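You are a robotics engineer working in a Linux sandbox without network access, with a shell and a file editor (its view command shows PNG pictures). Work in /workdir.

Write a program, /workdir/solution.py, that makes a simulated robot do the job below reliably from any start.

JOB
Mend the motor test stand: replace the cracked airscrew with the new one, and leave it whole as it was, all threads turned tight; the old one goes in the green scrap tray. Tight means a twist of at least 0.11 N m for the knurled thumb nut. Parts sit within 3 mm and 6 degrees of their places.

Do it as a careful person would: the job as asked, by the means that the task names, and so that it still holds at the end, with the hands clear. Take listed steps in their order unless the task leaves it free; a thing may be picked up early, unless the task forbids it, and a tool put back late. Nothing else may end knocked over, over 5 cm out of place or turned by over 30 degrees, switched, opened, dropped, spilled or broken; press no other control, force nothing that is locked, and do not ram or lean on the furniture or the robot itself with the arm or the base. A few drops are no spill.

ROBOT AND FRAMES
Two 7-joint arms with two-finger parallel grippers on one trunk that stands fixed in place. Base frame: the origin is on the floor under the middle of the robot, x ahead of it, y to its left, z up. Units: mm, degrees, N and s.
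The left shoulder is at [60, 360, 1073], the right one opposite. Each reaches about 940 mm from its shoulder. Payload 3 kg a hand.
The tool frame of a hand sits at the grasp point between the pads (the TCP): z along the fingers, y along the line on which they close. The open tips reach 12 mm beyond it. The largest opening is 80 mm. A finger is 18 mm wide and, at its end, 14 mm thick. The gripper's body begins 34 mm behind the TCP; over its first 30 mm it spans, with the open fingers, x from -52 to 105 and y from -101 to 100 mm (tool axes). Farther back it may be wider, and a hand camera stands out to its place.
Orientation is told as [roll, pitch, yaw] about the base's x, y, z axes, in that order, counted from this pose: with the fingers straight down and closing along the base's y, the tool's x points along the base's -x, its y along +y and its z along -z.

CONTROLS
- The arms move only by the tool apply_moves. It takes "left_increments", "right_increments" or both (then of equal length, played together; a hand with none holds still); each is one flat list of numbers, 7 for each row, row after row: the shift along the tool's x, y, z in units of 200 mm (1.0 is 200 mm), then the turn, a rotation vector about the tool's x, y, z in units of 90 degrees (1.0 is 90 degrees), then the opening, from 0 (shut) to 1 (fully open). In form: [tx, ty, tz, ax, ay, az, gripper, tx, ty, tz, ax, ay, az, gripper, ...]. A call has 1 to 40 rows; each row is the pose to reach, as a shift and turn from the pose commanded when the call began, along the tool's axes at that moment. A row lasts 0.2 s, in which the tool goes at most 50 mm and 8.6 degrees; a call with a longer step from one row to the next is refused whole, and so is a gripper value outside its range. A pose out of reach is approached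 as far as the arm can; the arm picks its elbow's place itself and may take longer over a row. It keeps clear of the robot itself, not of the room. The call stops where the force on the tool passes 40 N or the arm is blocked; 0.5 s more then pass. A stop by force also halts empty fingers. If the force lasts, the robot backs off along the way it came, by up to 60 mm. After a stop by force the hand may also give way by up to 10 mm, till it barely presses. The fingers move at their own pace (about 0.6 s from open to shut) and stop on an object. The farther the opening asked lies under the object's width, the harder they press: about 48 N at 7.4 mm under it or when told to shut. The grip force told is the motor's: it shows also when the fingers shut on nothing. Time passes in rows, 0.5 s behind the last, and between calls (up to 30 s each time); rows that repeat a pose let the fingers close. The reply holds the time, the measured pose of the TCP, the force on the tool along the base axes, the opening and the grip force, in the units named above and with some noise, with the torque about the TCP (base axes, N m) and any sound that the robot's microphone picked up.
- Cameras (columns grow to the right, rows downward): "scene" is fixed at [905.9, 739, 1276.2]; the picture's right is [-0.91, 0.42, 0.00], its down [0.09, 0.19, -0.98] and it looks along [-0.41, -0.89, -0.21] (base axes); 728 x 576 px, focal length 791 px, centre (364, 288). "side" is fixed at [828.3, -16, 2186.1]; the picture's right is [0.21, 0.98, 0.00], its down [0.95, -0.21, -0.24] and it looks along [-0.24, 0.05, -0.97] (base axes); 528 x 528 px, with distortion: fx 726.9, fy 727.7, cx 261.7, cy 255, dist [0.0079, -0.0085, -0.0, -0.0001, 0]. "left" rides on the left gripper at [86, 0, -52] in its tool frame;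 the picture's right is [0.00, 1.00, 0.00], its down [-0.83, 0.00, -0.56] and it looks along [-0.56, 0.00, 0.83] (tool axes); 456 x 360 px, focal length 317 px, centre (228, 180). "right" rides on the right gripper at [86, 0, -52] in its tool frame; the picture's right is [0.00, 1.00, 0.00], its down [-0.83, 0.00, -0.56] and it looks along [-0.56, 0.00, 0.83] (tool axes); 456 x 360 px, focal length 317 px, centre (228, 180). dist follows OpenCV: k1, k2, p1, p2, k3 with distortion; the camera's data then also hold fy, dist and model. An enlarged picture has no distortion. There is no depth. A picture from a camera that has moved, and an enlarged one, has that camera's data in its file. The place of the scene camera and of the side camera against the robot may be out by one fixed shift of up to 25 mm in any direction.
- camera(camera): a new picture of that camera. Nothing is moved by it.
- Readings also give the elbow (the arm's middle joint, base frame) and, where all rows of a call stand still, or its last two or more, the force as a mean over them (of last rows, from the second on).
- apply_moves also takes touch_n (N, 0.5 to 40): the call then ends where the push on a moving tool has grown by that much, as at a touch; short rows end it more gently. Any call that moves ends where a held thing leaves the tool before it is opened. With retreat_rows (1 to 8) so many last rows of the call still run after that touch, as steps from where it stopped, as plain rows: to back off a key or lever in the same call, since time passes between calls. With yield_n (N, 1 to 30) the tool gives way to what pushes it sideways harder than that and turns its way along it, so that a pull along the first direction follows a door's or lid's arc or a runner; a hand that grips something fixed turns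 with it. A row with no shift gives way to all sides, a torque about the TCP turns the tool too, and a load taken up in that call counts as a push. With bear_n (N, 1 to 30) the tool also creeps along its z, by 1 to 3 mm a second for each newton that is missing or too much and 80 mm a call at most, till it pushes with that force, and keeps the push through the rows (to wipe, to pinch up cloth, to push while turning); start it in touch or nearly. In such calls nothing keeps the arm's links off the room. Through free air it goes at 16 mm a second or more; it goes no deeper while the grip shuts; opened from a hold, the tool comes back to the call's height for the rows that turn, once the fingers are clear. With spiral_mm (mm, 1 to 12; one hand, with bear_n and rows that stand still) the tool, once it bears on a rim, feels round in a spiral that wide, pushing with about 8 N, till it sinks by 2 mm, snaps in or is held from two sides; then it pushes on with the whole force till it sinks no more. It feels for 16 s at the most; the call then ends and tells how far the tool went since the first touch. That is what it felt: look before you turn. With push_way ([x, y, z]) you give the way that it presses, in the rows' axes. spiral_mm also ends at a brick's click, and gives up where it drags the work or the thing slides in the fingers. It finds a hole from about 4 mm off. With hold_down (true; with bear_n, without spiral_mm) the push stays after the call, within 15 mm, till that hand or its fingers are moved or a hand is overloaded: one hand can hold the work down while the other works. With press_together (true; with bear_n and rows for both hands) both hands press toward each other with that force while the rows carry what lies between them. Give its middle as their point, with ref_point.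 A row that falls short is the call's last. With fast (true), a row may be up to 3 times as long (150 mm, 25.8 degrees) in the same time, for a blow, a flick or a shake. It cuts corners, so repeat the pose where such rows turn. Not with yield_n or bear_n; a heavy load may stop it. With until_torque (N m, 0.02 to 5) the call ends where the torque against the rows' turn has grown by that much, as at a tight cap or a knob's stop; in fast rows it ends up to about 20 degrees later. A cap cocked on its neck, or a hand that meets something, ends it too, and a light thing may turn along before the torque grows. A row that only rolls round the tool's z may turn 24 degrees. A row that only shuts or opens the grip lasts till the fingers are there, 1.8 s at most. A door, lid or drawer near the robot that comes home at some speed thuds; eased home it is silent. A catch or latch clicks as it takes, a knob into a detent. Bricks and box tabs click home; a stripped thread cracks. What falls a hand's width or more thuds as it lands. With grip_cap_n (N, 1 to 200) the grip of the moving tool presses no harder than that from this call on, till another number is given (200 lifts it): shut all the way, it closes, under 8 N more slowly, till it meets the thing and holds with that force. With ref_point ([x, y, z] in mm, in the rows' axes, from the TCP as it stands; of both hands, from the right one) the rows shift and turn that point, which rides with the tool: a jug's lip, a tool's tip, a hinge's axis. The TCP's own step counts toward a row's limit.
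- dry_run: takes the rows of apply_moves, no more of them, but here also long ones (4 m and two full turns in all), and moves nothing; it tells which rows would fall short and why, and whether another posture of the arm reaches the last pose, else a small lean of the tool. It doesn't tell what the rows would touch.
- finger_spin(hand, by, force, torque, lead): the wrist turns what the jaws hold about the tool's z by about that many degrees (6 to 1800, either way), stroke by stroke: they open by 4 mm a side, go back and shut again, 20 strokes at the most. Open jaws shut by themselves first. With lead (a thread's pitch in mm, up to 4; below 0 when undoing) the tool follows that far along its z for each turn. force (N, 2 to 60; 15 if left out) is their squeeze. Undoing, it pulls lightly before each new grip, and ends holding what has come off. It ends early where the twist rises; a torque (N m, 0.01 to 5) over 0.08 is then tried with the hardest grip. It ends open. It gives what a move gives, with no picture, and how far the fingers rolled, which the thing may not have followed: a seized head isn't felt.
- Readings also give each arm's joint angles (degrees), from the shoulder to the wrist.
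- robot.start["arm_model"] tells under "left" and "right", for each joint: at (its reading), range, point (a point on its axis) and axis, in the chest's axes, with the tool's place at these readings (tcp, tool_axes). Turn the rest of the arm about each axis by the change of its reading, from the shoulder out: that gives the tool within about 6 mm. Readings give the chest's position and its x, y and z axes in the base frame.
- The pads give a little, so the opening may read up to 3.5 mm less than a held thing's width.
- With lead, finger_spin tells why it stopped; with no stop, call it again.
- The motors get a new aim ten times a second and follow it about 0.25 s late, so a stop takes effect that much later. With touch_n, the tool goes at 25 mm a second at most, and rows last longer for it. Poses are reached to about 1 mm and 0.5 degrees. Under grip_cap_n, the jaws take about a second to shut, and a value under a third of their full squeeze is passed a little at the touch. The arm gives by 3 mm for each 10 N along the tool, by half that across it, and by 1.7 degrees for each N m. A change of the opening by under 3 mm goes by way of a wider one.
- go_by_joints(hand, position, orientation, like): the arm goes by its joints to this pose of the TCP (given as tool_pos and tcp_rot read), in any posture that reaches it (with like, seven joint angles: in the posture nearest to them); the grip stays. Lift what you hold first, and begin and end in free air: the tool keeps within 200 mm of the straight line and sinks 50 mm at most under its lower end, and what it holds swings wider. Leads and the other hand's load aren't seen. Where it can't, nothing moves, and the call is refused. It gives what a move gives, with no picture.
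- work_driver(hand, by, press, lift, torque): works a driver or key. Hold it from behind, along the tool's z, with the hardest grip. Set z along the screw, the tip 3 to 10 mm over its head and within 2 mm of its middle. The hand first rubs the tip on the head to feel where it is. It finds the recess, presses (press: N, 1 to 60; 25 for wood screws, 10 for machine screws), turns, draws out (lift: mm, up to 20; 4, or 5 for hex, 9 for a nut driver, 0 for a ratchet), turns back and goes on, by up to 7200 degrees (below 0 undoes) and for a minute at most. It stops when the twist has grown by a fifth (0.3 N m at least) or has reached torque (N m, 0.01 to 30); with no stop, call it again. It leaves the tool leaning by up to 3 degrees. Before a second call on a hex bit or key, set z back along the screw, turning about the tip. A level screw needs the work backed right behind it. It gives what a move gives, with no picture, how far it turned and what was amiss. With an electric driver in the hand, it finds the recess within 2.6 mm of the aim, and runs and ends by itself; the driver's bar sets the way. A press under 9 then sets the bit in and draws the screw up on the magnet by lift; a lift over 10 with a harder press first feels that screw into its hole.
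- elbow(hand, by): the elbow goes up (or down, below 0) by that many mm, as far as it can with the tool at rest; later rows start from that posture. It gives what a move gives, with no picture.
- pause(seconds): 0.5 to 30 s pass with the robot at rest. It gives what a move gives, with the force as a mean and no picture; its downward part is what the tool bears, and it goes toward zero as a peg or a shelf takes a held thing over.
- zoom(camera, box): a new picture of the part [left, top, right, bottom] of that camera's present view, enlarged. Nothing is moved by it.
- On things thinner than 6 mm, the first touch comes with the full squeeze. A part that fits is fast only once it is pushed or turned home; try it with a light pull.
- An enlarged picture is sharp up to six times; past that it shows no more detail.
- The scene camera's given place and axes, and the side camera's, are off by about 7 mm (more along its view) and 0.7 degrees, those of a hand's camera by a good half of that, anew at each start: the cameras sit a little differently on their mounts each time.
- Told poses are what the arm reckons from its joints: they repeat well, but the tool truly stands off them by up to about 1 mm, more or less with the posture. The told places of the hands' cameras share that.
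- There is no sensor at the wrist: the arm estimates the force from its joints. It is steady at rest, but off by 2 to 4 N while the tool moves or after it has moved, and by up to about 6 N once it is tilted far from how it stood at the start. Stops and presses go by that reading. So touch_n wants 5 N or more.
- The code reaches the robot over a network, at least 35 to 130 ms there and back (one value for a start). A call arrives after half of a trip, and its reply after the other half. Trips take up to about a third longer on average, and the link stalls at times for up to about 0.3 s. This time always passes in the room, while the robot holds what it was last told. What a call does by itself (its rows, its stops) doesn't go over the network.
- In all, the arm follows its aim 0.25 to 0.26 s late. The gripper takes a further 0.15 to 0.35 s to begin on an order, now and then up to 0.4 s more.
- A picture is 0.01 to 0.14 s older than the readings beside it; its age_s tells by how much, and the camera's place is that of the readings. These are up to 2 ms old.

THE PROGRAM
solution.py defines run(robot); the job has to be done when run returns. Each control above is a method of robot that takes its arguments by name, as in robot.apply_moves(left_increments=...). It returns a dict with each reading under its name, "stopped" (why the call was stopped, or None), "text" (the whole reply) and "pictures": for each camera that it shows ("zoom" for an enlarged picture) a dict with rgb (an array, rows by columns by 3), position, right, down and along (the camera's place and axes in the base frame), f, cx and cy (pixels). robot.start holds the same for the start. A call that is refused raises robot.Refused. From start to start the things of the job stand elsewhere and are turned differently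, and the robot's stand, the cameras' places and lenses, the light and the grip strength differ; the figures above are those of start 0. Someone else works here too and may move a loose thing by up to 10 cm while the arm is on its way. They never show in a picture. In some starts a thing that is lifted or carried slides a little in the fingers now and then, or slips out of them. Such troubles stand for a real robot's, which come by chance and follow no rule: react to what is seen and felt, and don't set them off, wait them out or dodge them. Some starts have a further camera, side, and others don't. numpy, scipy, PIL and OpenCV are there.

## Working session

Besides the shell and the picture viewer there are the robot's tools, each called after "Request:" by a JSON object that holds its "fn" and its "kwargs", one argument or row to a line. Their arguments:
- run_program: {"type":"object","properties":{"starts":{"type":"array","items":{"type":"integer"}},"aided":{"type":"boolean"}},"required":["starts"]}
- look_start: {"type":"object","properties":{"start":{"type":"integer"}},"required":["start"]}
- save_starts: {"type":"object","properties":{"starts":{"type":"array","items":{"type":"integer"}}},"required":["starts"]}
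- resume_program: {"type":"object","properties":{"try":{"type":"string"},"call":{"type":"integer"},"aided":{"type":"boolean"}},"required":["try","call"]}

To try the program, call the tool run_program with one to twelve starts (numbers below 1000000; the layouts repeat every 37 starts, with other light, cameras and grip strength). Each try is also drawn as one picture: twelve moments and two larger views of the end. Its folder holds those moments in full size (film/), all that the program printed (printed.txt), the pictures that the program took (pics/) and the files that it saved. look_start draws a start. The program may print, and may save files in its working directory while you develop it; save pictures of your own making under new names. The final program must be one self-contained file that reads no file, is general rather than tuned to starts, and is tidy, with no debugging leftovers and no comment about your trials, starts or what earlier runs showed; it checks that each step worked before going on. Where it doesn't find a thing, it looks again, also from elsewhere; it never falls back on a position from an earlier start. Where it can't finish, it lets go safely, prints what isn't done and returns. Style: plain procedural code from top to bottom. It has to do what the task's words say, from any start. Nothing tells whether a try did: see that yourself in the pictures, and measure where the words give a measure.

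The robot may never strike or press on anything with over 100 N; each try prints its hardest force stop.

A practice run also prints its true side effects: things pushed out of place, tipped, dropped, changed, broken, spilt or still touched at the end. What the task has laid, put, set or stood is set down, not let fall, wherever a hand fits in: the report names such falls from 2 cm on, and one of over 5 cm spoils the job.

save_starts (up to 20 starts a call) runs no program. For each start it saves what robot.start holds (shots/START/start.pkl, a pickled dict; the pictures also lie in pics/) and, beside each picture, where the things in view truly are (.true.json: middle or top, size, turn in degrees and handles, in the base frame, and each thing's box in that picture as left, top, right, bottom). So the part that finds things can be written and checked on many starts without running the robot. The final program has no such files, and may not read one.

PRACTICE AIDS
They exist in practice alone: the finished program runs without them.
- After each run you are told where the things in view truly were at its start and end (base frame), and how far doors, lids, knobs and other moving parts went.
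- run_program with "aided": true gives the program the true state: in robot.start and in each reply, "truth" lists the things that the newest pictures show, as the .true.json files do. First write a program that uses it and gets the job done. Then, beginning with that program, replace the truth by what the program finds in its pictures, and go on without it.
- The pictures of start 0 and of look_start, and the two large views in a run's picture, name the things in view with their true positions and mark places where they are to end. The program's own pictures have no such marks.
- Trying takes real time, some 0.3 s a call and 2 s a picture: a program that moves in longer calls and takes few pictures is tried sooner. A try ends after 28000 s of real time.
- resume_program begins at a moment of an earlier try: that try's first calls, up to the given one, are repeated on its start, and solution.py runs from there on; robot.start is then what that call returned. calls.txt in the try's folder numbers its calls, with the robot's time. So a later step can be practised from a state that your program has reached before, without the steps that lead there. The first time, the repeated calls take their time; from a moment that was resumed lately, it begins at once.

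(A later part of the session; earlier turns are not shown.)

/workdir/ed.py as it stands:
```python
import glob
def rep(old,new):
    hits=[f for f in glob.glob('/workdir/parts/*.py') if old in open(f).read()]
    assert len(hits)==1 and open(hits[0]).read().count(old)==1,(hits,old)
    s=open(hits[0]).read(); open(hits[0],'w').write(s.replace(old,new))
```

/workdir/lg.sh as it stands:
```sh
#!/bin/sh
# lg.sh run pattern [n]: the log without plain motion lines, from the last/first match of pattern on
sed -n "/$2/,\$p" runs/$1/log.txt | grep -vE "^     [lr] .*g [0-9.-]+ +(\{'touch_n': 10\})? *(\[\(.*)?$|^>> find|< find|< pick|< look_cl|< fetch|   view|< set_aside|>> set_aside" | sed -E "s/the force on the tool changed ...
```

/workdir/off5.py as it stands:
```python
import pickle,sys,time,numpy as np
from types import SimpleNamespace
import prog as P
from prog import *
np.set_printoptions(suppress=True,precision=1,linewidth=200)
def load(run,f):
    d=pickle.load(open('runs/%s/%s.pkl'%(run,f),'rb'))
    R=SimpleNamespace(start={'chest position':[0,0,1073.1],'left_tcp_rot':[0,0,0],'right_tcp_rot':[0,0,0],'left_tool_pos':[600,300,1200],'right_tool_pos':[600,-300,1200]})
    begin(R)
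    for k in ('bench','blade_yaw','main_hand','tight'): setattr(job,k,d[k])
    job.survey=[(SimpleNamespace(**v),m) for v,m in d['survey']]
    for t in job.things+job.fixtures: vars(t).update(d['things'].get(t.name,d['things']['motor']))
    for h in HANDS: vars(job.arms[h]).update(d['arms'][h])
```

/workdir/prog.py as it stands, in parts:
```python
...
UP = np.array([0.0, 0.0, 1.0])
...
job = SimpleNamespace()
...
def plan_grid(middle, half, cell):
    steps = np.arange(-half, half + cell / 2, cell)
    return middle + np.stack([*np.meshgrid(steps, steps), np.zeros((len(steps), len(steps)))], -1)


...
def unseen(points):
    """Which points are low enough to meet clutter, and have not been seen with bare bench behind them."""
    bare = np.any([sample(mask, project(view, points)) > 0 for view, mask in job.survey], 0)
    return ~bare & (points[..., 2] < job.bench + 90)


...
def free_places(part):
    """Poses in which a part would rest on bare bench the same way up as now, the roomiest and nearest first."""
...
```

```bash
cd /workdir; ./lg.sh 032_start111 "STATE 2" 200 175 | grep -vE "STATE|uncover|is_seated|grasp_nut|>> fetch|fit_spinner" | head -56
```

```text
  < stopover spinner ([610.1 155.  990.9],R(-0.0,1.00)) -> (17.27,{hand=left cost=12.81 pick=G(y-192 p34 l140 s-30 c8.62) put=G(y-180 p34 l140 s-30 c4.17)},([610.1 295.  881.9
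>> pick spinner {hand=left cost=12.81 pick=G(y-192 p34 l140 s-30 c8.62) put=G(y-180 p34 l140 s-30 c4.17)}
  < confirm view1 spinner -> False @[578.6 177.9 894.1] R(18.0,-0.28)
  < reach_down left spinner G(y-192 p34 l140 s-30 c8.62) -> True @[578.6 177.9 894.1] R(18.0,-0.28)
     l 808.5 [578.7, 177.8, 901.2] [-0.1, 34.0, 168.0] j12,15,-2 o 32.0 g 36.6 {'grip_cap_n': 40}  
  load [-4.1 -0.1  5.8] tilt -108.3 yaw 18.0
>> set_down left [610.1 295.  881.9] R(30.0,-0.28) G(y-180 p34 l140 s-30 c4.17)
  < spot (view2,view3) spinner -> True @[593.8 293.7 881.9] R(-2.8,-0.35)
   truth [599. 294. 880.] rel [-11.1 139.   12.1] -115.0 tilt 105
  < stopover spinner ([610.1 155.  990.9],R(-0.0,1.00)) -> (8.14,{hand=left cost=3.25 pick=G(y-183 p14 l125 s0 c1.71) put=G(y0 p19 l125 s0 c1.09)},([510.1 215.  881.9],R(180.0
>> pick spinner {hand=left cost=3.25 pick=G(y-183 p14 l125 s0 c1.71) put=G(y0 p19 l125 s0 c1.09)}
  < confirm view4 spinner -> True @[593.5 294.3 881.9] R(-3.1,-0.28)
  < reach_down left spinner G(y-183 p14 l125 s0 c1.71) -> True @[593.5 294.3 881.9] R(-3.1,-0.28)
     l 875.3 [593.4, 294.6, 888.6] [-0.1, 14.1, 177.0] j6,11,0 o 26.8 g 37.0 {'grip_cap_n': 40}  
  load [-1.5  0.3  6.5] tilt -106.0 yaw -3.1
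>> set_down left [510.1 215.  881.9] R(180.0,-0.28) G(y0 p19 l125 s0 c1.09)
     l 890.7 [510.6, 214.9, 888.1] [-0.2, 19.1, -0.1] j4,13,11 o 26.8 g 37.1 {'touch_n': 6} ["stopped in row 16 (left hand): touch
  < confirm view5 spinner -> True @[509.4 212.7 881.9] R(178.9,-0.28)
  < set_down -> True
>> pick spinner {hand=left cost=4.55 pick=G(y-181 p36 l-70 s0 c1.73) put=G(y-65 p-70 l-70 s0 c2.53)}
  < confirm view6 spinner -> True @[509.3 213.7 881.9] R(179.6,-0.28)
  < reach_down left spinner G(y-180 p36 l-70 s0 c1.73) -> True @[509.3 213.7 881.9] R(179.6,-0.28)
     l 914.8 [509.3, 213.7, 889.3] [-0.4, 36.0, 179.0] j-2,6,14 o 26.4 g 37.1 {'grip_cap_n': 40}  
  load [-4.4  0.   5.9] tilt 106.0 yaw 179.6
>> set_down left [610.1 275.  881.9] R(60.0,-0.28) G(y60 p36 l-70 s0 c1.53)
     l 931.8 [610.1, 274.9, 888.9] [0.2, 36.2, 60.1] j-8,26,9 o 26.4 g 37.1 {'touch_n': 6} ["stopped in row 16 (left hand): touch
  < confirm view7 spinner -> True @[610.6 274.6 881.9] R(60.0,-0.28)
  < set_down -> True
>> fit_nut
>> swing_airscrew 115.39
     l 948.0 [635.8, 220.3, 978.3] [0.2, -0.1, -108.0] j-8,14,23 o 35.6 g 0.1 {'touch_n': 8}  
  < swing_airscrew -> None
  < fit_nut -> False
>> fit_nut
  < spot (view8,view9) new airscrew -> True @[609.5 154.7 971.4] R(114.4,1.00)
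   truth [610. 154. 971.] rel [ -0.1  -1.  103.1] -66.0 tilt 0
  < confirm view10 thumb nut -> True @[610.  154.1 984.4] R(115.4,1.00)
  < reach_down left thumb nut G(y-65 p0 l0 s0 c0.00) -> True @[610.1 155.  984.4] R(115.4,1.00)
     l 980.8 [609.9, 155.3, 991.6] [-0.3, 0.2, -65.3] j0,12,21 o 37.2 g 0.1 {'grip_cap_n': 200}  
     l 1021.6 [610.0, 155.0, 990.6] [0.0, -0.1, -153.9] j-5,12,26 o 30.8 g 0.1 {'hand': 'left', 'by': 900, 'force': 15, 'torque': 0.2, 'lead': 1.0} ['fingers rolled: 442.0', '
  < fit_nut -> True
>> pick spinner {hand=left cost=4.09 pick=G(y60 p46 l-60 s0 c1.96) put=G(y55 p-60 l-60 s0 c2.12)}
  < confirm view13 spinner -> True @[610.5 274.5 881.9] R(60.0,-0.28)
  < reach_down left spinner G(y60 p46 l-60 s0 c1.96) -> True @[610.5 274.5 881.9] R(60.0,-0.28)
     l 1044.3 [610.9, 274.2, 889.0] [-0.1, 46.3, 60.2] j-6,30,3 o 26.8 g 37.2 {'grip_cap_n': 40}  
  load [-5.2  0.6  4.8] tilt 106.0 yaw 60.0
>> slide_on left G(y55 p-60 l-60 s0 c2.12) 14
     l 1059.7 [606.2, 149.1, 989.1] [0.7, -59.8, 54.2] j92,30,-62 o 26.8 g 37.1 {'touch_n': 6} ['heard: snap', "stopped in row 32 (left hand): touch
     l 1063.9 [606.2, 149.1, 989.0] [0.5, -59.8, 54.9] j91,31,-62 o 26.8 g 36.9 {'bear_n': 14, 'spiral_mm': 3.5, ['the left tool went since the first touch: [0.0, 0.0, -0.1]',
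  < slide_on -> True
END [610.1 155.  867.9] 115.38888896008332 {'left': array([ 88.6,   2.8, -56.6]), 'right': array([ 87. ,   0.9, -49.9])}
```

```bash
cd /workdir; cat parts/*.py > prog.py; cp -r parts parts_v3b; cat prog.py dev.py dropx.py > solution.py; python3 -c "import solution"; rm -f log.txt
```

```text
(no output)
```

Request:
{"fn": "run_program", "kwargs": {
  "starts": [123,124,125,126,127,128,129,130,131,132,133,134],
  "aided": true
}}

```text
start 123: the program ran to its end; ended at 535 s after 113 calls; force stops 0; side effects: test cracked was dropped, not set down; picture: runs/033_start123/film.png
truly, at the start (base frame, mm): new airscrew middle [600.0, 70.0, 890.0], turned 0.0 degrees; spinner middle [610.0, 205.0, 998.0], turned -90.0 degrees; cracked airscrew middle [610.0, 205.0, 971.0], turned -65.0 degrees; green scrap tray top [562.0, -16.0, 872.0], turned 93.0 degrees; stick cell middle [535.0, 410.0, 906.0], turned -90.0 degrees; stick cell middle [535.0, 442.0, 906.0], turned 0.0 degrees; stick cell middle [535.0, 474.0, 906.0], turned -90.0 degrees; stick cell middle [535.0, 506.0, 906.0], turned 90.0 degrees; stick cell middle [535.0, 538.0, 906.0], turned 0.0 degrees; stick cell middle [535.0, 570.0, 906.0], turned -90.0 degrees; field pack plug middle [535.0, 606.0, 900.0], turned -90.0 degrees; speed controller board middle [790.0, 390.0, 882.0], turned -90.0 degrees; field pack lead middle [568.0, 636.0, 903.0]; brass wool ball middle [770.0, 210.0, 888.0], turned -90.0 degrees; balance plug middle [535.0, 640.0, 897.0], turned -90.0 degrees; scrap tray middle [562.0, -16.0, 880.0], turned 93.0 degrees
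truly, at the end (base frame, mm): new airscrew middle [599.0, 69.0, 892.0], turned 0.0 degrees; knurled thumb nut middle [630.0, 365.0, 875.0], turned -116.0 degrees; spinner middle [661.0, 315.0, 886.0], turned -90.0 degrees; cracked airscrew middle [535.0, 55.0, 878.0], turned -15.0 degrees; green scrap tray top [562.0, -16.0, 872.0], turned 93.0 degrees; stick cell middle [535.0, 442.0, 906.0], turned 0.0 degrees; stick cell middle [535.0, 410.0, 906.0], turned -90.0 degrees; stick cell middle [535.0, 474.0, 906.0], turned -90.0 degrees; stick cell middle [535.0, 506.0, 906.0], turned 90.0 degrees; stick cell middle [535.0, 538.0, 906.0], turned 0.0 degrees; stick cell middle [535.0, 570.0, 906.0], turned -90.0 degrees; field pack plug middle [535.0, 606.0, 900.0], turned -90.0 degrees; balance plug middle [535.0, 640.0, 897.0], turned -90.0 degrees; field pack lead middle [568.0, 636.0, 903.0]; balance lead middle [536.0, 688.0, 894.0]; nut driver middle [755.0, 520.0, 877.0], turned 180.0 degrees
truly, parts that move: temperature dial turns from 0 (shut) to 240 (open) degrees: 0 at the start, 0 to 0 on the way, 0 at the end; fume fan switch turns from -12 (shut) to 12 (open) degrees: -12 at the start, -12 to -12 on the way, -12 at the end; fan rotor turns from 0 (shut) to 360 (open) degrees: 0 at the start, 0 to 0 on the way, 0 at the end
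The thumb nut slipped from the fingers.
The cracked airscrew slipped from the fingers.
Stopped: the cracked airscrew is not to be found. Not done: lay the cracked airscrew in the scrap tray; fit the new airscrew; screw the thumb nut tight; push the spinner on.
t 535.1 real 799 views 33

start 124: the program ran to its end; ended at 625 s after 127 calls; force stops 0; side effects: none; picture: runs/033_start124/film.png
truly, at the start (base frame, mm): new airscrew middle [600.0, 70.0, 890.0], turned 0.0 degrees; spinner middle [610.0, 205.0, 998.0], turned -90.0 degrees; cracked airscrew middle [610.0, 205.0, 971.0], turned -65.0 degrees; green scrap tray top [685.0, -26.0, 872.0], turned -100.0 degrees; stick cell middle [535.0, 410.0, 906.0], turned -90.0 degrees; stick cell middle [535.0, 442.0, 906.0], turned 0.0 degrees; stick cell middle [535.0, 474.0, 906.0], turned -90.0 degrees; stick cell middle [535.0, 506.0, 906.0], turned 90.0 degrees; stick cell middle [535.0, 538.0, 906.0], turned 0.0 degrees; stick cell middle [535.0, 570.0, 906.0], turned -90.0 degrees
truly, at the end (base frame, mm): new airscrew middle [610.0, 205.0, 971.0], turned -65.0 degrees; spinner middle [610.0, 205.0, 998.0], turned -87.0 degrees; cracked airscrew middle [686.0, -25.0, 877.0], turned -10.0 degrees; green scrap tray top [685.0, -26.0, 872.0], turned -100.0 degrees; stick cell middle [535.0, 442.0, 906.0], turned 0.0 degrees; stick cell middle [535.0, 410.0, 906.0], turned -90.0 degrees; stick cell middle [535.0, 474.0, 906.0], turned -90.0 degrees; stick cell middle [535.0, 506.0, 906.0], turned 90.0 degrees; stick cell middle [535.0, 538.0, 906.0], turned 0.0 degrees; stick cell middle [535.0, 570.0, 906.0], turned -90.0 degrees; field pack plug middle [535.0, 606.0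, 900.0], turned -90.0 degrees; field pack lead middle [568.0, 636.0, 903.0]; balance lead middle [536.0, 688.0, 894.0]; nut driver middle [755.0, 520.0, 877.0], turned 180.0 degrees; field pack middle [665.0, 705.0, 882.0], turned 180.0 degrees; speed controller board middle [790.0, 390.0, 882.0], turned -90.0 degrees
truly, parts that move: temperature dial turns from 0 (shut) to 240 (open) degrees: 0 at the start, 0 to 0 on the way, 0 at the end; fume fan switch turns from -12 (shut) to 12 (open) degrees: -12 at the start, -12 to -12 on the way, -12 at the end; fan rotor turns from 0 (shut) to 360 (open) degrees: 0 at the start, 0 to 0 on the way, 0 at the end
The spinner slipped from the fingers.
The stand is mended.
t 624.7 real 890 views 28

start 125: the program ran to its end; ended at 520 s after 135 calls; force stops 0; side effects: test cracked was dropped, not set down; picture: runs/033_start125/film.png
truly, at the start (base frame, mm): new airscrew middle [700.0, -30.0, 890.0], turned 0.0 degrees; spinner middle [710.0, 105.0, 998.0], turned -90.0 degrees; cracked airscrew middle [710.0, 105.0, 971.0], turned -65.0 degrees; green scrap tray top [729.0, -138.0, 872.0], turned -80.0 degrees; stick cell middle [635.0, 310.0, 906.0], turned -90.0 degrees; stick cell middle [635.0, 342.0, 906.0], turned 0.0 degrees; stick cell middle [635.0, 374.0, 906.0], turned -90.0 degrees; stick cell middle [635.0, 406.0, 906.0], turned 90.0 degrees; stick cell middle [635.0, 438.0, 906.0], turned 0.0 degrees; stick cell middle [635.0, 470.0, 906.0], turned -90.0 degrees; field pack plug middle [635.0, 506.0, 900.0], turned -90.0 degrees; balance plug middle [635.0, 540.0, 897.0], turned -90.0 degrees; field pack lead middle [668.0, 536.0, 903.0]; scrap tray middle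 [729.0, -138.0, 880.0], turned -80.0 degrees
truly, at the end (base frame, mm): new airscrew middle [710.0, 105.0, 971.0], turned -65.0 degrees; spinner middle [760.0, 216.0, 886.0], turned -90.0 degrees; cracked airscrew middle [713.0, -142.0, 877.0], turned -177.0 degrees; green scrap tray top [729.0, -138.0, 872.0], turned -80.0 degrees; brass wool ball middle [870.0, 110.0, 888.0], turned -90.0 degrees; stick cell middle [635.0, 310.0, 906.0], turned -90.0 degrees; stick cell middle [635.0, 342.0, 906.0], turned 0.0 degrees; soldering iron stand middle [935.0, 110.0, 889.0], turned -90.0 degrees; soldering iron middle [949.0, 110.0, 907.0], turned -90.0 degrees; scrap tray middle [729.0, -138.0, 880.0], turned -80.0 degrees; solder reel middle [950.0, 195.0, 880.0], turned -90.0 degrees; speed controller board middle [890.0, 290.0, 882.0], turned -90.0 degrees; stick cell middle [635.0, 374.0, 906.0], turned -90.0 degrees; nut driver middle [855.0, 420.0, 877.0], turned 180.0 degrees; fan rotor middle [1069.0, -80.0, 956.0], turned to 0.0 degrees (shut 0.0, open 360.0); fume fan middle [1059.0, -80.0, 946.0], turned -90.0 degrees
truly, parts that move: temperature dial turns from 0 (shut) to 240 (open) degrees: 0 at the start, 0 to 0 on the way, 0 at the end; fan rotor turns from 0 (shut) to 360 (open) degrees: 0 at the start, 0 to 0 on the way, 0 at the end; fume fan switch turns from -12 (shut) to 12 (open) degrees: -12 at the start, -12 to -12 on the way, -12 at the end
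The thumb nut slipped from the fingers.
The cracked airscrew slipped from the fingers.
The new airscrew slipped from the fingers.
The new airscrew slipped from the fingers.
ile "solution.py", line 1092, in drag_clear
    presses = [(way.cost, hand, way) for hand, ways in all_grips(top, top.pos, top.rot).items() for way in ways]
                                                       ~~~~~~~~~^^^^^^^^^^^^^^^^^^^^^^^
  File "solution.py", line 750, in all_grips
    return {hand: grips(hand, part, pos, rot) for hand in HANDS}
                  ~~~~~^^^^^^^^^^^^^^^^^^^^^^
  File "solution.py", line 732, in grips
    room = 99 if on_shaft(pos) else finger_room(part, point, tool, span(part, ways.skew) + 7)
                                                                   ~~~~^^^^^^^^^^^^^^^^^
  File "solution.py", line 95, in span
    return part.width * np.cos(np.radians(skew)) + 2 * part.above * np.sin(np.radians(abs(skew)))
                                                       ^^^^^^^^^^
AttributeError: 'types.SimpleNamespace' object has no attribute 'above'

t 519.4 real 765 views 30

start 126: the program ran to its end; ended at 1001 s after 240 calls; force stops 0; side effects: none; picture: runs/033_start126/film.png
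truly, at the start (base frame, mm): new airscrew middle [750.0, -80.0, 890.0], turned 0.0 degrees; spinner middle [760.0, 55.0, 998.0], turned -90.0 degrees; cracked airscrew middle [760.0, 55.0, 971.0], turned -65.0 degrees; green scrap tray top [740.0, -187.0, 872.0], turned -88.0 degrees; stick cell middle [685.0, 260.0, 906.0], turned -90.0 degrees; stick cell middle [685.0, 292.0, 906.0], turned 0.0 degrees; scrap tray middle [740.0, -187.0, 880.0], turned -88.0 degrees; stick cell middle [685.0, 324.0, 906.0], turned -90.0 degrees; stick cell middle [685.0, 356.0, 906.0], turned 90.0 degrees; stick cell middle [685.0, 388.0, 906.0], turned 0.0 degrees; stick cell middle [685.0, 420.0, 906.0], turned -90.0 degrees
truly, at the end (base frame, mm): new airscrew middle [760.0, 55.0, 971.0], turned -66.0 degrees; knurled thumb nut middle [760.0, 55.0, 984.0], turned -117.0 degrees; spinner middle [584.0, 302.0, 862.0], turned 39.0 degrees; cracked airscrew middle [742.0, -190.0, 877.0], turned 2.0 degrees; green scrap tray top [740.0, -187.0, 872.0], turned -88.0 degrees; stick cell middle [685.0, 420.0, 906.0], turned -90.0 degrees; stick cell middle [685.0, 388.0, 906.0], turned 0.0 degrees; field pack plug middle [685.0, 456.0, 900.0], turned -90.0 degrees; stick cell middle [685.0, 356.0, 906.0], turned 90.0 degrees; balance plug middle [685.0, 490.0, 897.0], turned -90.0 degrees; stick cell middle [685.0, 324.0, 906.0], turned -90.0 degrees; balance lead middle [686.0, 538.0, 894.0]; stick cell middle [685.0, 292.0, 906.0], turned 0.0 degrees; field pack lead middle [718.0, 486.0, 903.0]; stick cell middle [687.0, 262.0, 906.0], turned -90.0 degrees
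truly, parts that move: temperature dial turns from 0 (shut) to 240 (open) degrees: 0 at the start, 0 to 0 on the way, 0 at the end; fume fan switch turns from -12 (shut) to 12 (open) degrees: -12 at the start, -12 to -12 on the way, -12 at the end
The spinner slipped from the fingers.
The cracked airscrew slipped from the fingers.
The spinner slipped from the fingers.
The spinner slipped from the fingers.
The spinner slipped from the fingers.
Stopped: the spinner is not to be found. Not done: push the spinner on.
t 1000.4 real 1497 views 58

start 127: the program ran to its end; ended at 641 s after 136 calls; force stops 0; side effects: none; picture: runs/033_start127/film.png
truly, at the start (base frame, mm): new airscrew middle [650.0, 20.0, 890.0], turned 0.0 degrees; spinner middle [660.0, 155.0, 998.0], turned -90.0 degrees; cracked airscrew middle [660.0, 155.0, 971.0], turned -65.0 degrees; green scrap tray top [641.0, -76.0, 872.0], turned -91.0 degrees; stick cell middle [585.0, 360.0, 906.0], turned -90.0 degrees; scrap tray middle [641.0, -76.0, 880.0], turned -91.0 degrees; stick cell middle [585.0, 392.0, 906.0], turned 0.0 degrees; stick cell middle [585.0, 424.0, 906.0], turned -90.0 degrees; stick cell middle [585.0, 456.0, 906.0], turned 90.0 degrees; stick cell middle [585.0, 488.0, 906.0], turned 0.0 degrees; stick cell middle [585.0, 520.0, 906.0], turned -90.0 degrees
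truly, at the end (base frame, mm): new airscrew middle [660.0, 155.0, 971.0], turned -65.0 degrees; spinner middle [660.0, 155.0, 998.0], turned -79.0 degrees; cracked airscrew middle [635.0, -78.0, 877.0], turned -1.0 degrees; green scrap tray top [641.0, -76.0, 872.0], turned -91.0 degrees; stick cell middle [585.0, 360.0, 906.0], turned -90.0 degrees
truly, parts that move: fan rotor turns from 0 (shut) to 360 (open) degrees: 0 at the start, 0 to 0 on the way, 0 at the end; fume fan switch turns from -12 (shut) to 12 (open) degrees: -12 at the start, -12 to -12 on the way, -12 at the end
The spinner slipped from the fingers.
The thumb nut slipped from the fingers.
The stand is mended.
t 640.9 real 911 views 31

start 128: the program ran to its end; ended at 431 s after 100 calls; force stops 0; side effects: test cracked was dropped, not set down; picture: runs/033_start128/film.png
truly, at the start (base frame, mm): new airscrew middle [700.0, -80.0, 890.0], turned 0.0 degrees; spinner middle [710.0, 55.0, 998.0], turned -90.0 degrees; cracked airscrew middle [710.0, 55.0, 971.0], turned -65.0 degrees; green scrap tray top [790.0, -166.0, 872.0], turned -94.0 degrees; stick cell middle [635.0, 260.0, 906.0], turned -90.0 degrees; stick cell middle [635.0, 292.0, 906.0], turned 0.0 degrees; stick cell middle [635.0, 324.0, 906.0], turned -90.0 degrees; stick cell middle [635.0, 356.0, 906.0], turned 90.0 degrees; stick cell middle [635.0, 388.0, 906.0], turned 0.0 degrees; scrap tray middle [790.0, -166.0, 880.0], turned -94.0 degrees
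truly, at the end (base frame, mm): new airscrew middle [710.0, 55.0, 971.0], turned 115.0 degrees; spinner middle [760.0, 164.0, 886.0], turned -90.0 degrees; cracked airscrew middle [780.0, -62.0, 873.0], turned -48.0 degrees; green scrap tray top [790.0, -167.0, 872.0], turned -94.0 degrees; brass wool ball middle [870.0, 60.0, 888.0], turned -90.0 degrees; stick cell middle [635.0, 260.0, 906.0], turned -90.0 degrees; soldering iron stand middle [935.0, 60.0, 889.0], turned -90.0 degrees; scrap tray middle [790.0, -167.0, 880.0], turned -94.0 degrees; soldering iron middle [949.0, 60.0, 907.0], turned -90.0 degrees; fan rotor middle [1069.0, -130.0, 956.0], turned to 0.0 degrees (shut 0.0, open 360.0); fume fan middle [1059.0, -130.0, 946.0], turned -90.0 degrees; fume fan switch middle [1025.0, -175.0, 892.0], turned to -12.0 degrees (shut -12.0, open 12.0)
truly, parts that move: temperature dial turns from 0 (shut) to 240 (open) degrees: 0 at the start, 0 to 0 on the way, 0 at the end; fan rotor turns from 0 (shut) to 360 (open) degrees: 0 at the start, 0 to 0 on the way, 0 at the end; fume fan switch turns from -12 (shut) to 12 (open) degrees: -12 at the start, -12 to -12 on the way, -12 at the end
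The cracked airscrew slipped from the fingers.
ile "solution.py", line 1092, in drag_clear
    presses = [(way.cost, hand, way) for hand, ways in all_grips(top, top.pos, top.rot).items() for way in ways]
                                                       ~~~~~~~~~^^^^^^^^^^^^^^^^^^^^^^^
  File "solution.py", line 750, in all_grips
    return {hand: grips(hand, part, pos, rot) for hand in HANDS}
                  ~~~~~^^^^^^^^^^^^^^^^^^^^^^
  File "solution.py", line 732, in grips
    room = 99 if on_shaft(pos) else finger_room(part, point, tool, span(part, ways.skew) + 7)
                                                                   ~~~~^^^^^^^^^^^^^^^^^
  File "solution.py", line 95, in span
    return part.width * np.cos(np.radians(skew)) + 2 * part.above * np.sin(np.radians(abs(skew)))
                                                       ^^^^^^^^^^
AttributeError: 'types.SimpleNamespace' object has no attribute 'above'

t 431.2 real 650 views 24

start 129: the program ran to its end; ended at 370 s after 90 calls; force stops 0; side effects: none; picture: runs/033_start129/film.png
truly, at the start (base frame, mm): new airscrew middle [750.0, -30.0, 890.0], turned 0.0 degrees; spinner middle [760.0, 105.0, 998.0], turned -90.0 degrees; cracked airscrew middle [760.0, 105.0, 971.0], turned -65.0 degrees; green scrap tray top [749.0, -122.0, 872.0], turned -104.0 degrees; stick cell middle [685.0, 310.0, 906.0], turned -90.0 degrees; stick cell middle [685.0, 342.0, 906.0], turned 0.0 degrees; stick cell middle [685.0, 374.0, 906.0], turned -90.0 degrees; stick cell middle [685.0, 406.0, 906.0], turned 90.0 degrees; stick cell middle [685.0, 438.0, 906.0], turned 0.0 degrees; scrap tray middle [749.0, -122.0, 880.0], turned -104.0 degrees; stick cell middle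 [685.0, 470.0, 906.0], turned -90.0 degrees
truly, at the end (base frame, mm): new airscrew middle [706.0, 58.0, 873.0], turned -48.0 degrees; knurled thumb nut middle [780.0, 265.0, 875.0], turned -117.0 degrees; spinner middle [840.0, 235.0, 886.0], turned -90.0 degrees; cracked airscrew middle [738.0, -122.0, 877.0], turned -14.0 degrees; green scrap tray top [749.0, -122.0, 872.0], turned -104.0 degrees; stick cell middle [685.0, 310.0, 906.0], turned -90.0 degrees; stick cell middle [685.0, 342.0, 906.0], turned 0.0 degrees; stick cell middle [685.0, 374.0, 906.0], turned -90.0 degrees; brass wool ball middle [920.0, 110.0, 888.0], turned -90.0 degrees; stick cell middle [685.0, 406.0, 906.0], turned 90.0 degrees; speed controller board middle [940.0, 290.0, 882.0], turned -90.0 degrees; solder reel middle [1000.0, 195.0, 880.0], turned -90.0 degrees; soldering iron stand middle [985.0, 110.0, 889.0], turned -90.0 degrees; soldering iron middle [999.0, 110.0, 907.0], turned -90.0 degrees; nut driver middle [905.0, 420.0, 877.0], turned 180.0 degrees; scrap tray middle [749.0, -122.0, 880.0], turned -104.0 degrees
truly, parts that move: fan rotor turns from 0 (shut) to 360 (open) degrees: 0 at the start, 0 to 0 on the way, 0 at the end; fume fan switch turns from -12 (shut) to 12 (open) degrees: -12 at the start, -12 to -12 on the way, -12 at the end
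The new airscrew slipped from the fingers.
ile "solution.py", line 1092, in drag_clear
    presses = [(way.cost, hand, way) for hand, ways in all_grips(top, top.pos, top.rot).items() for way in ways]
                                                       ~~~~~~~~~^^^^^^^^^^^^^^^^^^^^^^^
  File "solution.py", line 750, in all_grips
    return {hand: grips(hand, part, pos, rot) for hand in HANDS}
                  ~~~~~^^^^^^^^^^^^^^^^^^^^^^
  File "solution.py", line 732, in grips
    room = 99 if on_shaft(pos) else finger_room(part, point, tool, span(part, ways.skew) + 7)
                                                                   ~~~~^^^^^^^^^^^^^^^^^
  File "solution.py", line 95, in span
    return part.width * np.cos(np.radians(skew)) + 2 * part.above * np.sin(np.radians(abs(skew)))
                                                       ^^^^^^^^^^
AttributeError: 'types.SimpleNamespace' object has no attribute 'above'

t 370.1 real 589 views 23

start 130: the program ran to its end; ended at 311 s after 57 calls; force stops 0; side effects: test nut is still touched; picture: runs/033_start130/film.png
truly, at the start (base frame, mm): new airscrew middle [750.0, -80.0, 890.0], turned 0.0 degrees; spinner middle [760.0, 55.0, 998.0], turned -90.0 degrees; cracked airscrew middle [760.0, 55.0, 971.0], turned -65.0 degrees; green scrap tray top [820.0, -170.0, 872.0], turned -83.0 degrees; stick cell middle [685.0, 260.0, 906.0], turned -90.0 degrees; stick cell middle [685.0, 292.0, 906.0], turned 0.0 degrees; stick cell middle [685.0, 324.0, 906.0], turned -90.0 degrees; stick cell middle [685.0, 356.0, 906.0], turned 90.0 degrees; stick cell middle [685.0, 388.0, 906.0], turned 0.0 degrees; stick cell middle [685.0, 420.0, 906.0], turned -90.0 degrees
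truly, at the end (base frame, mm): new airscrew middle [750.0, -80.0, 890.0], turned 0.0 degrees; knurled thumb nut middle [431.0, 430.0, 1056.0], turned -36.0 degrees; spinner middle [801.0, 175.0, 886.0], turned -91.0 degrees; cracked airscrew middle [760.0, 55.0, 971.0], turned -65.0 degrees; green scrap tray top [820.0, -170.0, 872.0], turned -83.0 degrees; stick cell middle [685.0, 388.0, 906.0], turned 0.0 degrees; stick cell middle [685.0, 356.0, 906.0], turned 90.0 degrees; stick cell middle [685.0, 324.0, 906.0], turned -90.0 degrees; balance lead middle [686.0, 538.0, 894.0]; stick cell middle [685.0, 292.0, 906.0], turned 0.0 degrees; field pack lead middle [718.0, 486.0, 903.0]; stick cell middle [685.0, 260.0, 906.0], turned -90.0 degrees; field pack middle [815.0, 555.0, 882.0], turned 180.0 degrees
truly, parts that move: temperature dial turns from 0 (shut) to 240 (open) degrees: 0 at the start, 0 to 0 on the way, 0 at the end; pitch stick turns from 0 (shut) to 27 (open) degrees: -0 at the start, -0 to -0 on the way, -0 at the end
Stopped: there is no room to set the thumb nut down. Not done: take the thumb nut off; lay the cracked airscrew in the scrap tray; fit the new airscrew; screw the thumb nut tight; push the spinner on.
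The left hand could not set its load down: there is no room to set the thumb nut down
t 310.6 real 509 views 14

start 131: the program ran to its end; ended at 634 s after 127 calls; force stops 0; side effects: none; picture: runs/033_start131/film.png
truly, at the start (base frame, mm): new airscrew middle [650.0, -130.0, 890.0], turned 0.0 degrees; spinner middle [660.0, 5.0, 998.0], turned -90.0 degrees; cracked airscrew middle [660.0, 5.0, 971.0], turned -65.0 degrees; green scrap tray top [648.0, -219.0, 872.0], turned -88.0 degrees; stick cell middle [585.0, 210.0, 906.0], turned -90.0 degrees; scrap tray middle [648.0, -219.0, 880.0], turned -88.0 degrees; stick cell middle [585.0, 242.0, 906.0], turned 0.0 degrees; stick cell middle [585.0, 274.0, 906.0], turned -90.0 degrees; stick cell middle [585.0, 306.0, 906.0], turned 90.0 degrees; stick cell middle [585.0, 338.0, 906.0], turned 0.0 degrees; stick cell middle [585.0, 370.0, 906.0], turned -90.0 degrees
truly, at the end (base frame, mm): new airscrew middle [660.0, 5.0, 971.0], turned -65.0 degrees; spinner middle [660.0, 5.0, 998.0], turned -86.0 degrees; cracked airscrew middle [656.0, -218.0, 877.0], turned 2.0 degrees; green scrap tray top [648.0, -219.0, 872.0], turned -88.0 degrees; field pack plug middle [585.0, 406.0, 900.0], turned -90.0 degrees; stick cell middle [585.0, 370.0, 906.0], turned -90.0 degrees; balance plug middle [585.0, 440.0, 897.0], turned -90.0 degrees; stick cell middle [585.0, 338.0, 906.0], turned 0.0 degrees; balance lead middle [586.0, 488.0, 894.0]; field pack lead middle [618.0, 436.0, 903.0]; stick cell middle [585.0, 306.0, 906.0], turned 90.0 degrees; stick cell middle [585.0, 274.0, 906.0], turned -90.0 degrees; stick cell middle [585.0, 242.0, 906.0], turned 0.0 degrees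; stick cell middle [585.0, 210.0, 906.0], turned -90.0 degrees; field pack middle [715.0, 505.0, 882.0], turned 180.0 degrees; scrap tray middle [648.0, -219.0, 880.0], turned -88.0 degrees
truly, parts that move: temperature dial turns from 0 (shut) to 240 (open) degrees: 0 at the start, 0 to 0 on the way, 0 at the end
The stand is mended.
t 634.3 real 920 views 28

start 132: the program ran to its end; ended at 393 s after 89 calls; force stops 0; side effects: none; picture: runs/033_start132/film.png
truly, at the start (base frame, mm): new airscrew middle [700.0, -80.0, 890.0], turned 0.0 degrees; spinner middle [710.0, 55.0, 998.0], turned -90.0 degrees; cracked airscrew middle [710.0, 55.0, 971.0], turned -65.0 degrees; green scrap tray top [662.0, -178.0, 872.0], turned -81.0 degrees; stick cell middle [635.0, 260.0, 906.0], turned -90.0 degrees; stick cell middle [635.0, 292.0, 906.0], turned 0.0 degrees; stick cell middle [635.0, 324.0, 906.0], turned -90.0 degrees; stick cell middle [635.0, 356.0, 906.0], turned 90.0 degrees; stick cell middle [635.0, 388.0, 906.0], turned 0.0 degrees; stick cell middle [635.0, 420.0, 906.0], turned -90.0 degrees; field pack plug middle [635.0, 456.0, 900.0], turned -90.0 degrees; field pack lead middle [668.0, 486.0, 903.0]; balance plug middle [635.0, 490.0, 897.0], turned -90.0 degrees
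truly, at the end (base frame, mm): new airscrew middle [705.0, -30.0, 873.0], turned -19.0 degrees; spinner middle [761.0, 164.0, 886.0], turned -91.0 degrees; cracked airscrew middle [651.0, -174.0, 877.0], turned 8.0 degrees; green scrap tray top [662.0, -178.0, 872.0], turned -81.0 degrees; stick cell middle [635.0, 260.0, 906.0], turned -90.0 degrees; brass wool ball middle [870.0, 60.0, 888.0], turned -90.0 degrees; stick cell middle [635.0, 292.0, 906.0], turned 0.0 degrees; stick cell middle [635.0, 324.0, 906.0], turned -90.0 degrees; speed controller board middle [890.0, 240.0, 882.0], turned -90.0 degrees; soldering iron stand middle [935.0, 60.0, 889.0], turned -90.0 degrees; solder reel middle [950.0, 145.0, 880.0], turned -90.0 degrees; soldering iron middle [949.0, 60.0, 907.0], turned -90.0 degrees; stick cell middle [635.0, 356.0, 906.0], turned 90.0 degrees; stick cell middle [635.0, 388.0, 906.0], turned 0.0 degrees; scrap tray middle [662.0, -178.0, 880.0], turned -81.0 degrees; stick cell middle [635.0, 420.0, 906.0], turned -90.0 degrees
truly, parts that move: temperature dial turns from 0 (shut) to 240 (open) degrees: 0 at the start, 0 to 0 on the way, 0 at the end; fume fan switch turns from -12 (shut) to 12 (open) degrees: -12 at the start, -12 to -12 on the way, -12 at the end; fan rotor turns from 0 (shut) to 360 (open) degrees: 0 at the start, 0 to 0 on the way, 0 at the end; top steel drawer cabinet drawer slides from 0 (shut) to 315 (open) mm: 0 at the start, 0 to 0 on the way, 0 at the end
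The cracked airscrew slipped from the fingers.
The new airscrew slipped from the fingers.
ile "solution.py", line 1092, in drag_clear
    presses = [(way.cost, hand, way) for hand, ways in all_grips(top, top.pos, top.rot).items() for way in ways]
                                                       ~~~~~~~~~^^^^^^^^^^^^^^^^^^^^^^^
  File "solution.py", line 750, in all_grips
    return {hand: grips(hand, part, pos, rot) for hand in HANDS}
                  ~~~~~^^^^^^^^^^^^^^^^^^^^^^
  File "solution.py", line 732, in grips
    room = 99 if on_shaft(pos) else finger_room(part, point, tool, span(part, ways.skew) + 7)
                                                                   ~~~~^^^^^^^^^^^^^^^^^
  File "solution.py", line 95, in span
    return part.width * np.cos(np.radians(skew)) + 2 * part.above * np.sin(np.radians(abs(skew)))
                                                       ^^^^^^^^^^
AttributeError: 'types.SimpleNamespace' object has no attribute 'above'

t 392.9 real 616 views 21

start 133: the program ran to its end; ended at 411 s after 100 calls; force stops 0; side effects: none; picture: runs/033_start133/film.png
truly, at the start (base frame, mm): new airscrew middle [750.0, -30.0, 890.0], turned 0.0 degrees; spinner middle [760.0, 105.0, 998.0], turned -90.0 degrees; cracked airscrew middle [760.0, 105.0, 971.0], turned -65.0 degrees; green scrap tray top [788.0, -124.0, 872.0], turned -98.0 degrees; stick cell middle [685.0, 310.0, 906.0], turned -90.0 degrees; stick cell middle [685.0, 342.0, 906.0], turned 0.0 degrees; stick cell middle [685.0, 374.0, 906.0], turned -90.0 degrees; stick cell middle [685.0, 406.0, 906.0], turned 90.0 degrees; stick cell middle [685.0, 438.0, 906.0], turned 0.0 degrees
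truly, at the end (base frame, mm): new airscrew middle [755.0, -65.0, 873.0], turned -9.0 degrees; knurled thumb nut middle [780.0, 265.0, 875.0], turned -117.0 degrees; spinner middle [810.0, 214.0, 886.0], turned -91.0 degrees; cracked airscrew middle [792.0, -123.0, 877.0], turned 172.0 degrees; green scrap tray top [788.0, -123.0, 872.0], turned -98.0 degrees; brass wool ball middle [920.0, 110.0, 888.0], turned -90.0 degrees; stick cell middle [685.0, 310.0, 906.0], turned -90.0 degrees; stick cell middle [685.0, 342.0, 906.0], turned 0.0 degrees; scrap tray middle [788.0, -123.0, 880.0], turned -98.0 degrees; soldering iron stand middle [985.0, 110.0, 889.0], turned -90.0 degrees; soldering iron middle [999.0, 110.0, 907.0], turned -90.0 degrees; stick cell middle [685.0, 374.0, 906.0], turned -90.0 degrees; solder reel middle [1000.0, 195.0, 880.0], turned -90.0 degrees; speed controller board middle [940.0, 290.0, 882.0], turned -90.0 degrees; stick cell middle [685.0, 406.0, 906.0], turned 90.0 degrees; stick cell middle [685.0, 438.0, 906.0], turned 0.0 degrees
truly, parts that move: temperature dial turns from 0 (shut) to 240 (open) degrees: 0 at the start, 0 to 0 on the way, 0 at the end; pitch stick turns from 0 (shut) to 27 (open) degrees: -0 at the start, -0 to -0 on the way, -0 at the end; fume fan switch turns from -12 (shut) to 12 (open) degrees: -12 at the start, -12 to -12 on the way, -12 at the end; fan rotor turns from 0 (shut) to 360 (open) degrees: 0 at the start, 0 to 0 on the way, 0 at the end
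The new airscrew slipped from the fingers.
ile "solution.py", line 1092, in drag_clear
    presses = [(way.cost, hand, way) for hand, ways in all_grips(top, top.pos, top.rot).items() for way in ways]
                                                       ~~~~~~~~~^^^^^^^^^^^^^^^^^^^^^^^
  File "solution.py", line 750, in all_grips
    return {hand: grips(hand, part, pos, rot) for hand in HANDS}
                  ~~~~~^^^^^^^^^^^^^^^^^^^^^^
  File "solution.py", line 732, in grips
    room = 99 if on_shaft(pos) else finger_room(part, point, tool, span(part, ways.skew) + 7)
                                                                   ~~~~^^^^^^^^^^^^^^^^^
  File "solution.py", line 95, in span
    return part.width * np.cos(np.radians(skew)) + 2 * part.above * np.sin(np.radians(abs(skew)))
                                                       ^^^^^^^^^^
AttributeError: 'types.SimpleNamespace' object has no attribute 'above'

t 411.4 real 647 views 24

start 134: the program ran to its end; ended at 393 s after 89 calls; force stops 0; side effects: test cracked was dropped, not set down; picture: runs/033_start134/film.png
truly, at the start (base frame, mm): new airscrew middle [650.0, -30.0, 890.0], turned 0.0 degrees; spinner middle [660.0, 105.0, 998.0], turned -90.0 degrees; cracked airscrew middle [660.0, 105.0, 971.0], turned -65.0 degrees; green scrap tray top [639.0, -124.0, 872.0], turned 104.0 degrees; scrap tray middle [639.0, -124.0, 880.0], turned 104.0 degrees; stick cell middle [585.0, 310.0, 906.0], turned -90.0 degrees; stick cell middle [585.0, 342.0, 906.0], turned 0.0 degrees; stick cell middle [585.0, 374.0, 906.0], turned -90.0 degrees; stick cell middle [585.0, 406.0, 906.0], turned 90.0 degrees; stick cell middle [585.0, 438.0, 906.0], turned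 0.0 degrees
truly, at the end (base frame, mm): new airscrew middle [654.0, 25.0, 873.0], turned -24.0 degrees; spinner middle [709.0, 215.0, 886.0], turned -90.0 degrees; cracked airscrew middle [639.0, -127.0, 877.0], turned 19.0 degrees; green scrap tray top [639.0, -124.0, 872.0], turned 104.0 degrees; stick cell middle [585.0, 310.0, 906.0], turned -90.0 degrees; brass wool ball middle [820.0, 110.0, 888.0], turned -90.0 degrees; stick cell middle [585.0, 342.0, 906.0], turned 0.0 degrees; stick cell middle [585.0, 374.0, 906.0], turned -90.0 degrees; speed controller board middle [840.0, 290.0, 882.0], turned -90.0 degrees; soldering iron stand middle [885.0, 110.0, 889.0], turned -90.0 degrees; solder reel middle [900.0, 195.0, 880.0], turned -90.0 degrees; soldering iron middle [899.0, 110.0, 907.0], turned -90.0 degrees; stick cell middle [585.0, 406.0, 906.0], turned 90.0 degrees; stick cell middle [585.0, 438.0, 906.0], turned 0.0 degrees; scrap tray middle [639.0, -124.0, 880.0], turned 104.0 degrees; stick cell middle [585.0, 470.0, 906.0], turned -90.0 degrees
truly, parts that move: temperature dial turns from 0 (shut) to 240 (open) degrees: 0 at the start, 0 to 0 on the way, 0 at the end; fume fan switch turns from -12 (shut) to 12 (open) degrees: -12 at the start, -12 to -12 on the way, -12 at the end; fan rotor turns from 0 (shut) to 360 (open) degrees: 0 at the start, 0 to 0 on the way, 0 at the end
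The cracked airscrew slipped from the fingers.
The new airscrew slipped from the fingers.
ile "solution.py", line 1092, in drag_clear
    presses = [(way.cost, hand, way) for hand, ways in all_grips(top, top.pos, top.rot).items() for way in ways]
                                                       ~~~~~~~~~^^^^^^^^^^^^^^^^^^^^^^^
  File "solution.py", line 750, in all_grips
    return {hand: grips(hand, part, pos, rot) for hand in HANDS}
                  ~~~~~^^^^^^^^^^^^^^^^^^^^^^
  File "solution.py", line 732, in grips
    room = 99 if on_shaft(pos) else finger_room(part, point, tool, span(part, ways.skew) + 7)
                                                                   ~~~~^^^^^^^^^^^^^^^^^
  File "solution.py", line 95, in span
    return part.width * np.cos(np.radians(skew)) + 2 * part.above * np.sin(np.radians(abs(skew)))
                                                       ^^^^^^^^^^
AttributeError: 'types.SimpleNamespace' object has no attribute 'above'

t 393.0 real 635 views 21
```

```bash
cd /workdir; python3 - <<'E'
from ed import rep
rep("usual = dict(length=0, breadth=0, below=0, seat=0,","usual = dict(length=0, breadth=0, below=0, above=0, seat=0,")
E
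cat parts/*.py > prog.py; ./lg.sh 033_start130 "STATE 1" 30 200
cat > m2.py <<'E'
from off5 import *
import cv2
ims=[]
for run in sys.argv[1:]:
    load(run,'st02'); S=job.stand.pos
    g=plan_grid(S,300,1.5); u=unseen(g+UP)
    im=np.where(u[...,None],[60,60,160],[220,220,220]).astype(np.uint8)
    for t in job.things:
        c=((t.pos-S)[:2]/1.5+200).astype(int); cv2.circle(im,tuple(map(int,c)),int(t.radius/1.5),(0,160,0),-1)
    im=np.ascontiguousarray(im[::-1]); cv2.putText(im,run,(0,12),0,0.5,(0,255,255)); ims.append(im)
    print(run,len(free_places(job.nut)))
while len(ims)%3: ims.append(0*ims[0])
cv2.imwrite('v/m.png',np.vstack([np.hstack(ims[i:i+3]) for i in range(0,len(ims),3)]))
E
python3 m2.py 033_start130 033_start129 033_start126 033_start123 033_start124 033_start133
```

```text
STATE 1 take_off_spinner 39.7
>> take_off_spinner
  < stopover spinner -> (0.54,{hand=left cost=0.20 pick=G(y-110 p0 l0 s0 c0.04) put=G(y-110 p0 l0 s0 c0.16)},([799.7 175.  879. ],R(-0.0,1.00))) @[759.7  55.  990. ] R(114.9,1.00)
>> pick spinner {hand=left cost=0.20 pick=G(y-110 p0 l0 s0 c0.04) put=G(y-110 p0 l0 s0 c0.16)}
  < confirm view12 spinner -> True @[760.   55.1 990. ] R(114.9,1.00)
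  < reach_down left spinner G(y-110 p0 l0 s0 c0.04) -> True @[760.   55.1 990. ] R(114.9,1.00)
     l 62.5 [759.7, 54.8, 992.2] [0.0, -0.2, -109.7] j13,46,16 o 26.9 g 37.9 {'grip_cap_n': 40}  
  load [0.4 0.2 2.2] tilt -0.0 yaw 114.9
     l 64.3 [759.8, 54.4, 1013.4] [0.4, -0.1, -110.1] j13,46,16 o 26.9 g 38.2  ['heard: pop'] [([760.0, 54.0, 1019.0], -90.0, 1)]
>> set_down left [799.7 175.  879. ] R(-0.0,1.00) G(y-110 p0 l0 s0 c0.16)
     l 70.9 [800.3, 174.6, 881.2] [-0.3, 0.1, -110.2] j5,53,14 o 26.9 g 38.3 {'touch_n': 6} ["stopped in row 16 (left hand): touch
  < confirm view13 spinner -> True @[800.4 174.6 879. ] R(-0.0,1.00)
  < set_down -> True
  < take_off_spinner -> True
STATE 2 take_off_nut 74.4
>> take_off_nut
  < stopover thumb nut -> (3.27,{hand=left cost=2.75 pick=G(y-5 p-15 l-15 s0 c1.37) put=G(y-5 p-15 l-15 s0 c1.37)},([859.7 185.  874.5],R(-0.0,1.00))) @[759.7  55.  983.5] R(114.9,1.00)
>> grasp_nut
  < confirm view14 thumb nut -> True @[759.4  55.5 983.5] R(114.9,1.00)
  < reach_down left thumb nut G(y-65 p0 l0 s0 c0.00) -> True @[759.7  55.  983.5] R(114.9,1.00)
  < grasp_nut -> G(y-65 p0 l0 s0 c0.00)
     l 87.3 [759.7, 55.1, 990.8] [0.1, -0.4, -65.3] j17,45,10 o 37.1 g 0.0 {'grip_cap_n': 200}  
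     l 125.7 [759.4, 55.1, 991.5] [-0.4, -0.7, -65.2] j16,46,11 o 30.8 g 0.0 {'hand': 'left', 'by': -360, 'force': 30, 'torque': 0.4, 'lead': -1.0} ['fingers rolled: -360.0', 'strokes: 4'] 
     l 128.9 [759.4, 54.7, 991.5] [-0.2, 0.0, -65.2] j16,46,11 o 32.8 g 0.1 {'grip_cap_n': 200}  
     l 195.2 [759.8, 55.6, 994.4] [0.1, 0.5, 86.1] j29,46,-10 o 29.6 g 0.0 {'hand': 'left', 'by': -1080, 'force': 15, 'torque': 0.4, 'lead': -1.0} ['fingers rolled: -870.0', 'strokes: 6'] 
     l 198.1 [759.8, 55.3, 994.1] [0.3, 0.0, 86.1] j30,46,-10 o 32.8 g 0.0 {'grip_cap_n': 200}  
     l 273.6 [759.9, 55.7, 996.8] [0.1, 0.7, 77.3] j28,46,-9 o 29.6 g 0.0 {'hand': 'left', 'by': -1080, 'force': 15, 'torque': 0.4, 'lead': -1.0} ['fingers rolled: -890.0', 'strokes: 6'] 
     l 276.5 [759.7, 55.0, 996.8] [-0.2, 0.0, 77.3] j29,45,-9 o 32.8 g 0.0 {'grip_cap_n': 200}  
     l 294.7 [759.9, 54.2, 1001.5] [-0.1, 0.3, 77.4] j29,45,-9 o 18.7 g 12.4 {'hand': 'left', 'by': -1080, 'force': 15, 'torque': 0.4, 'lead': -1.0} ['fingers rolled: -180.0', 'strokes: 2', 'stopped: 
  load [-0.   0.   7.1] tilt 0.0 yaw 114.9
033_start130 40
033_start129 40
033_start126 40
033_start123 40
033_start124 40
033_start133 40
```

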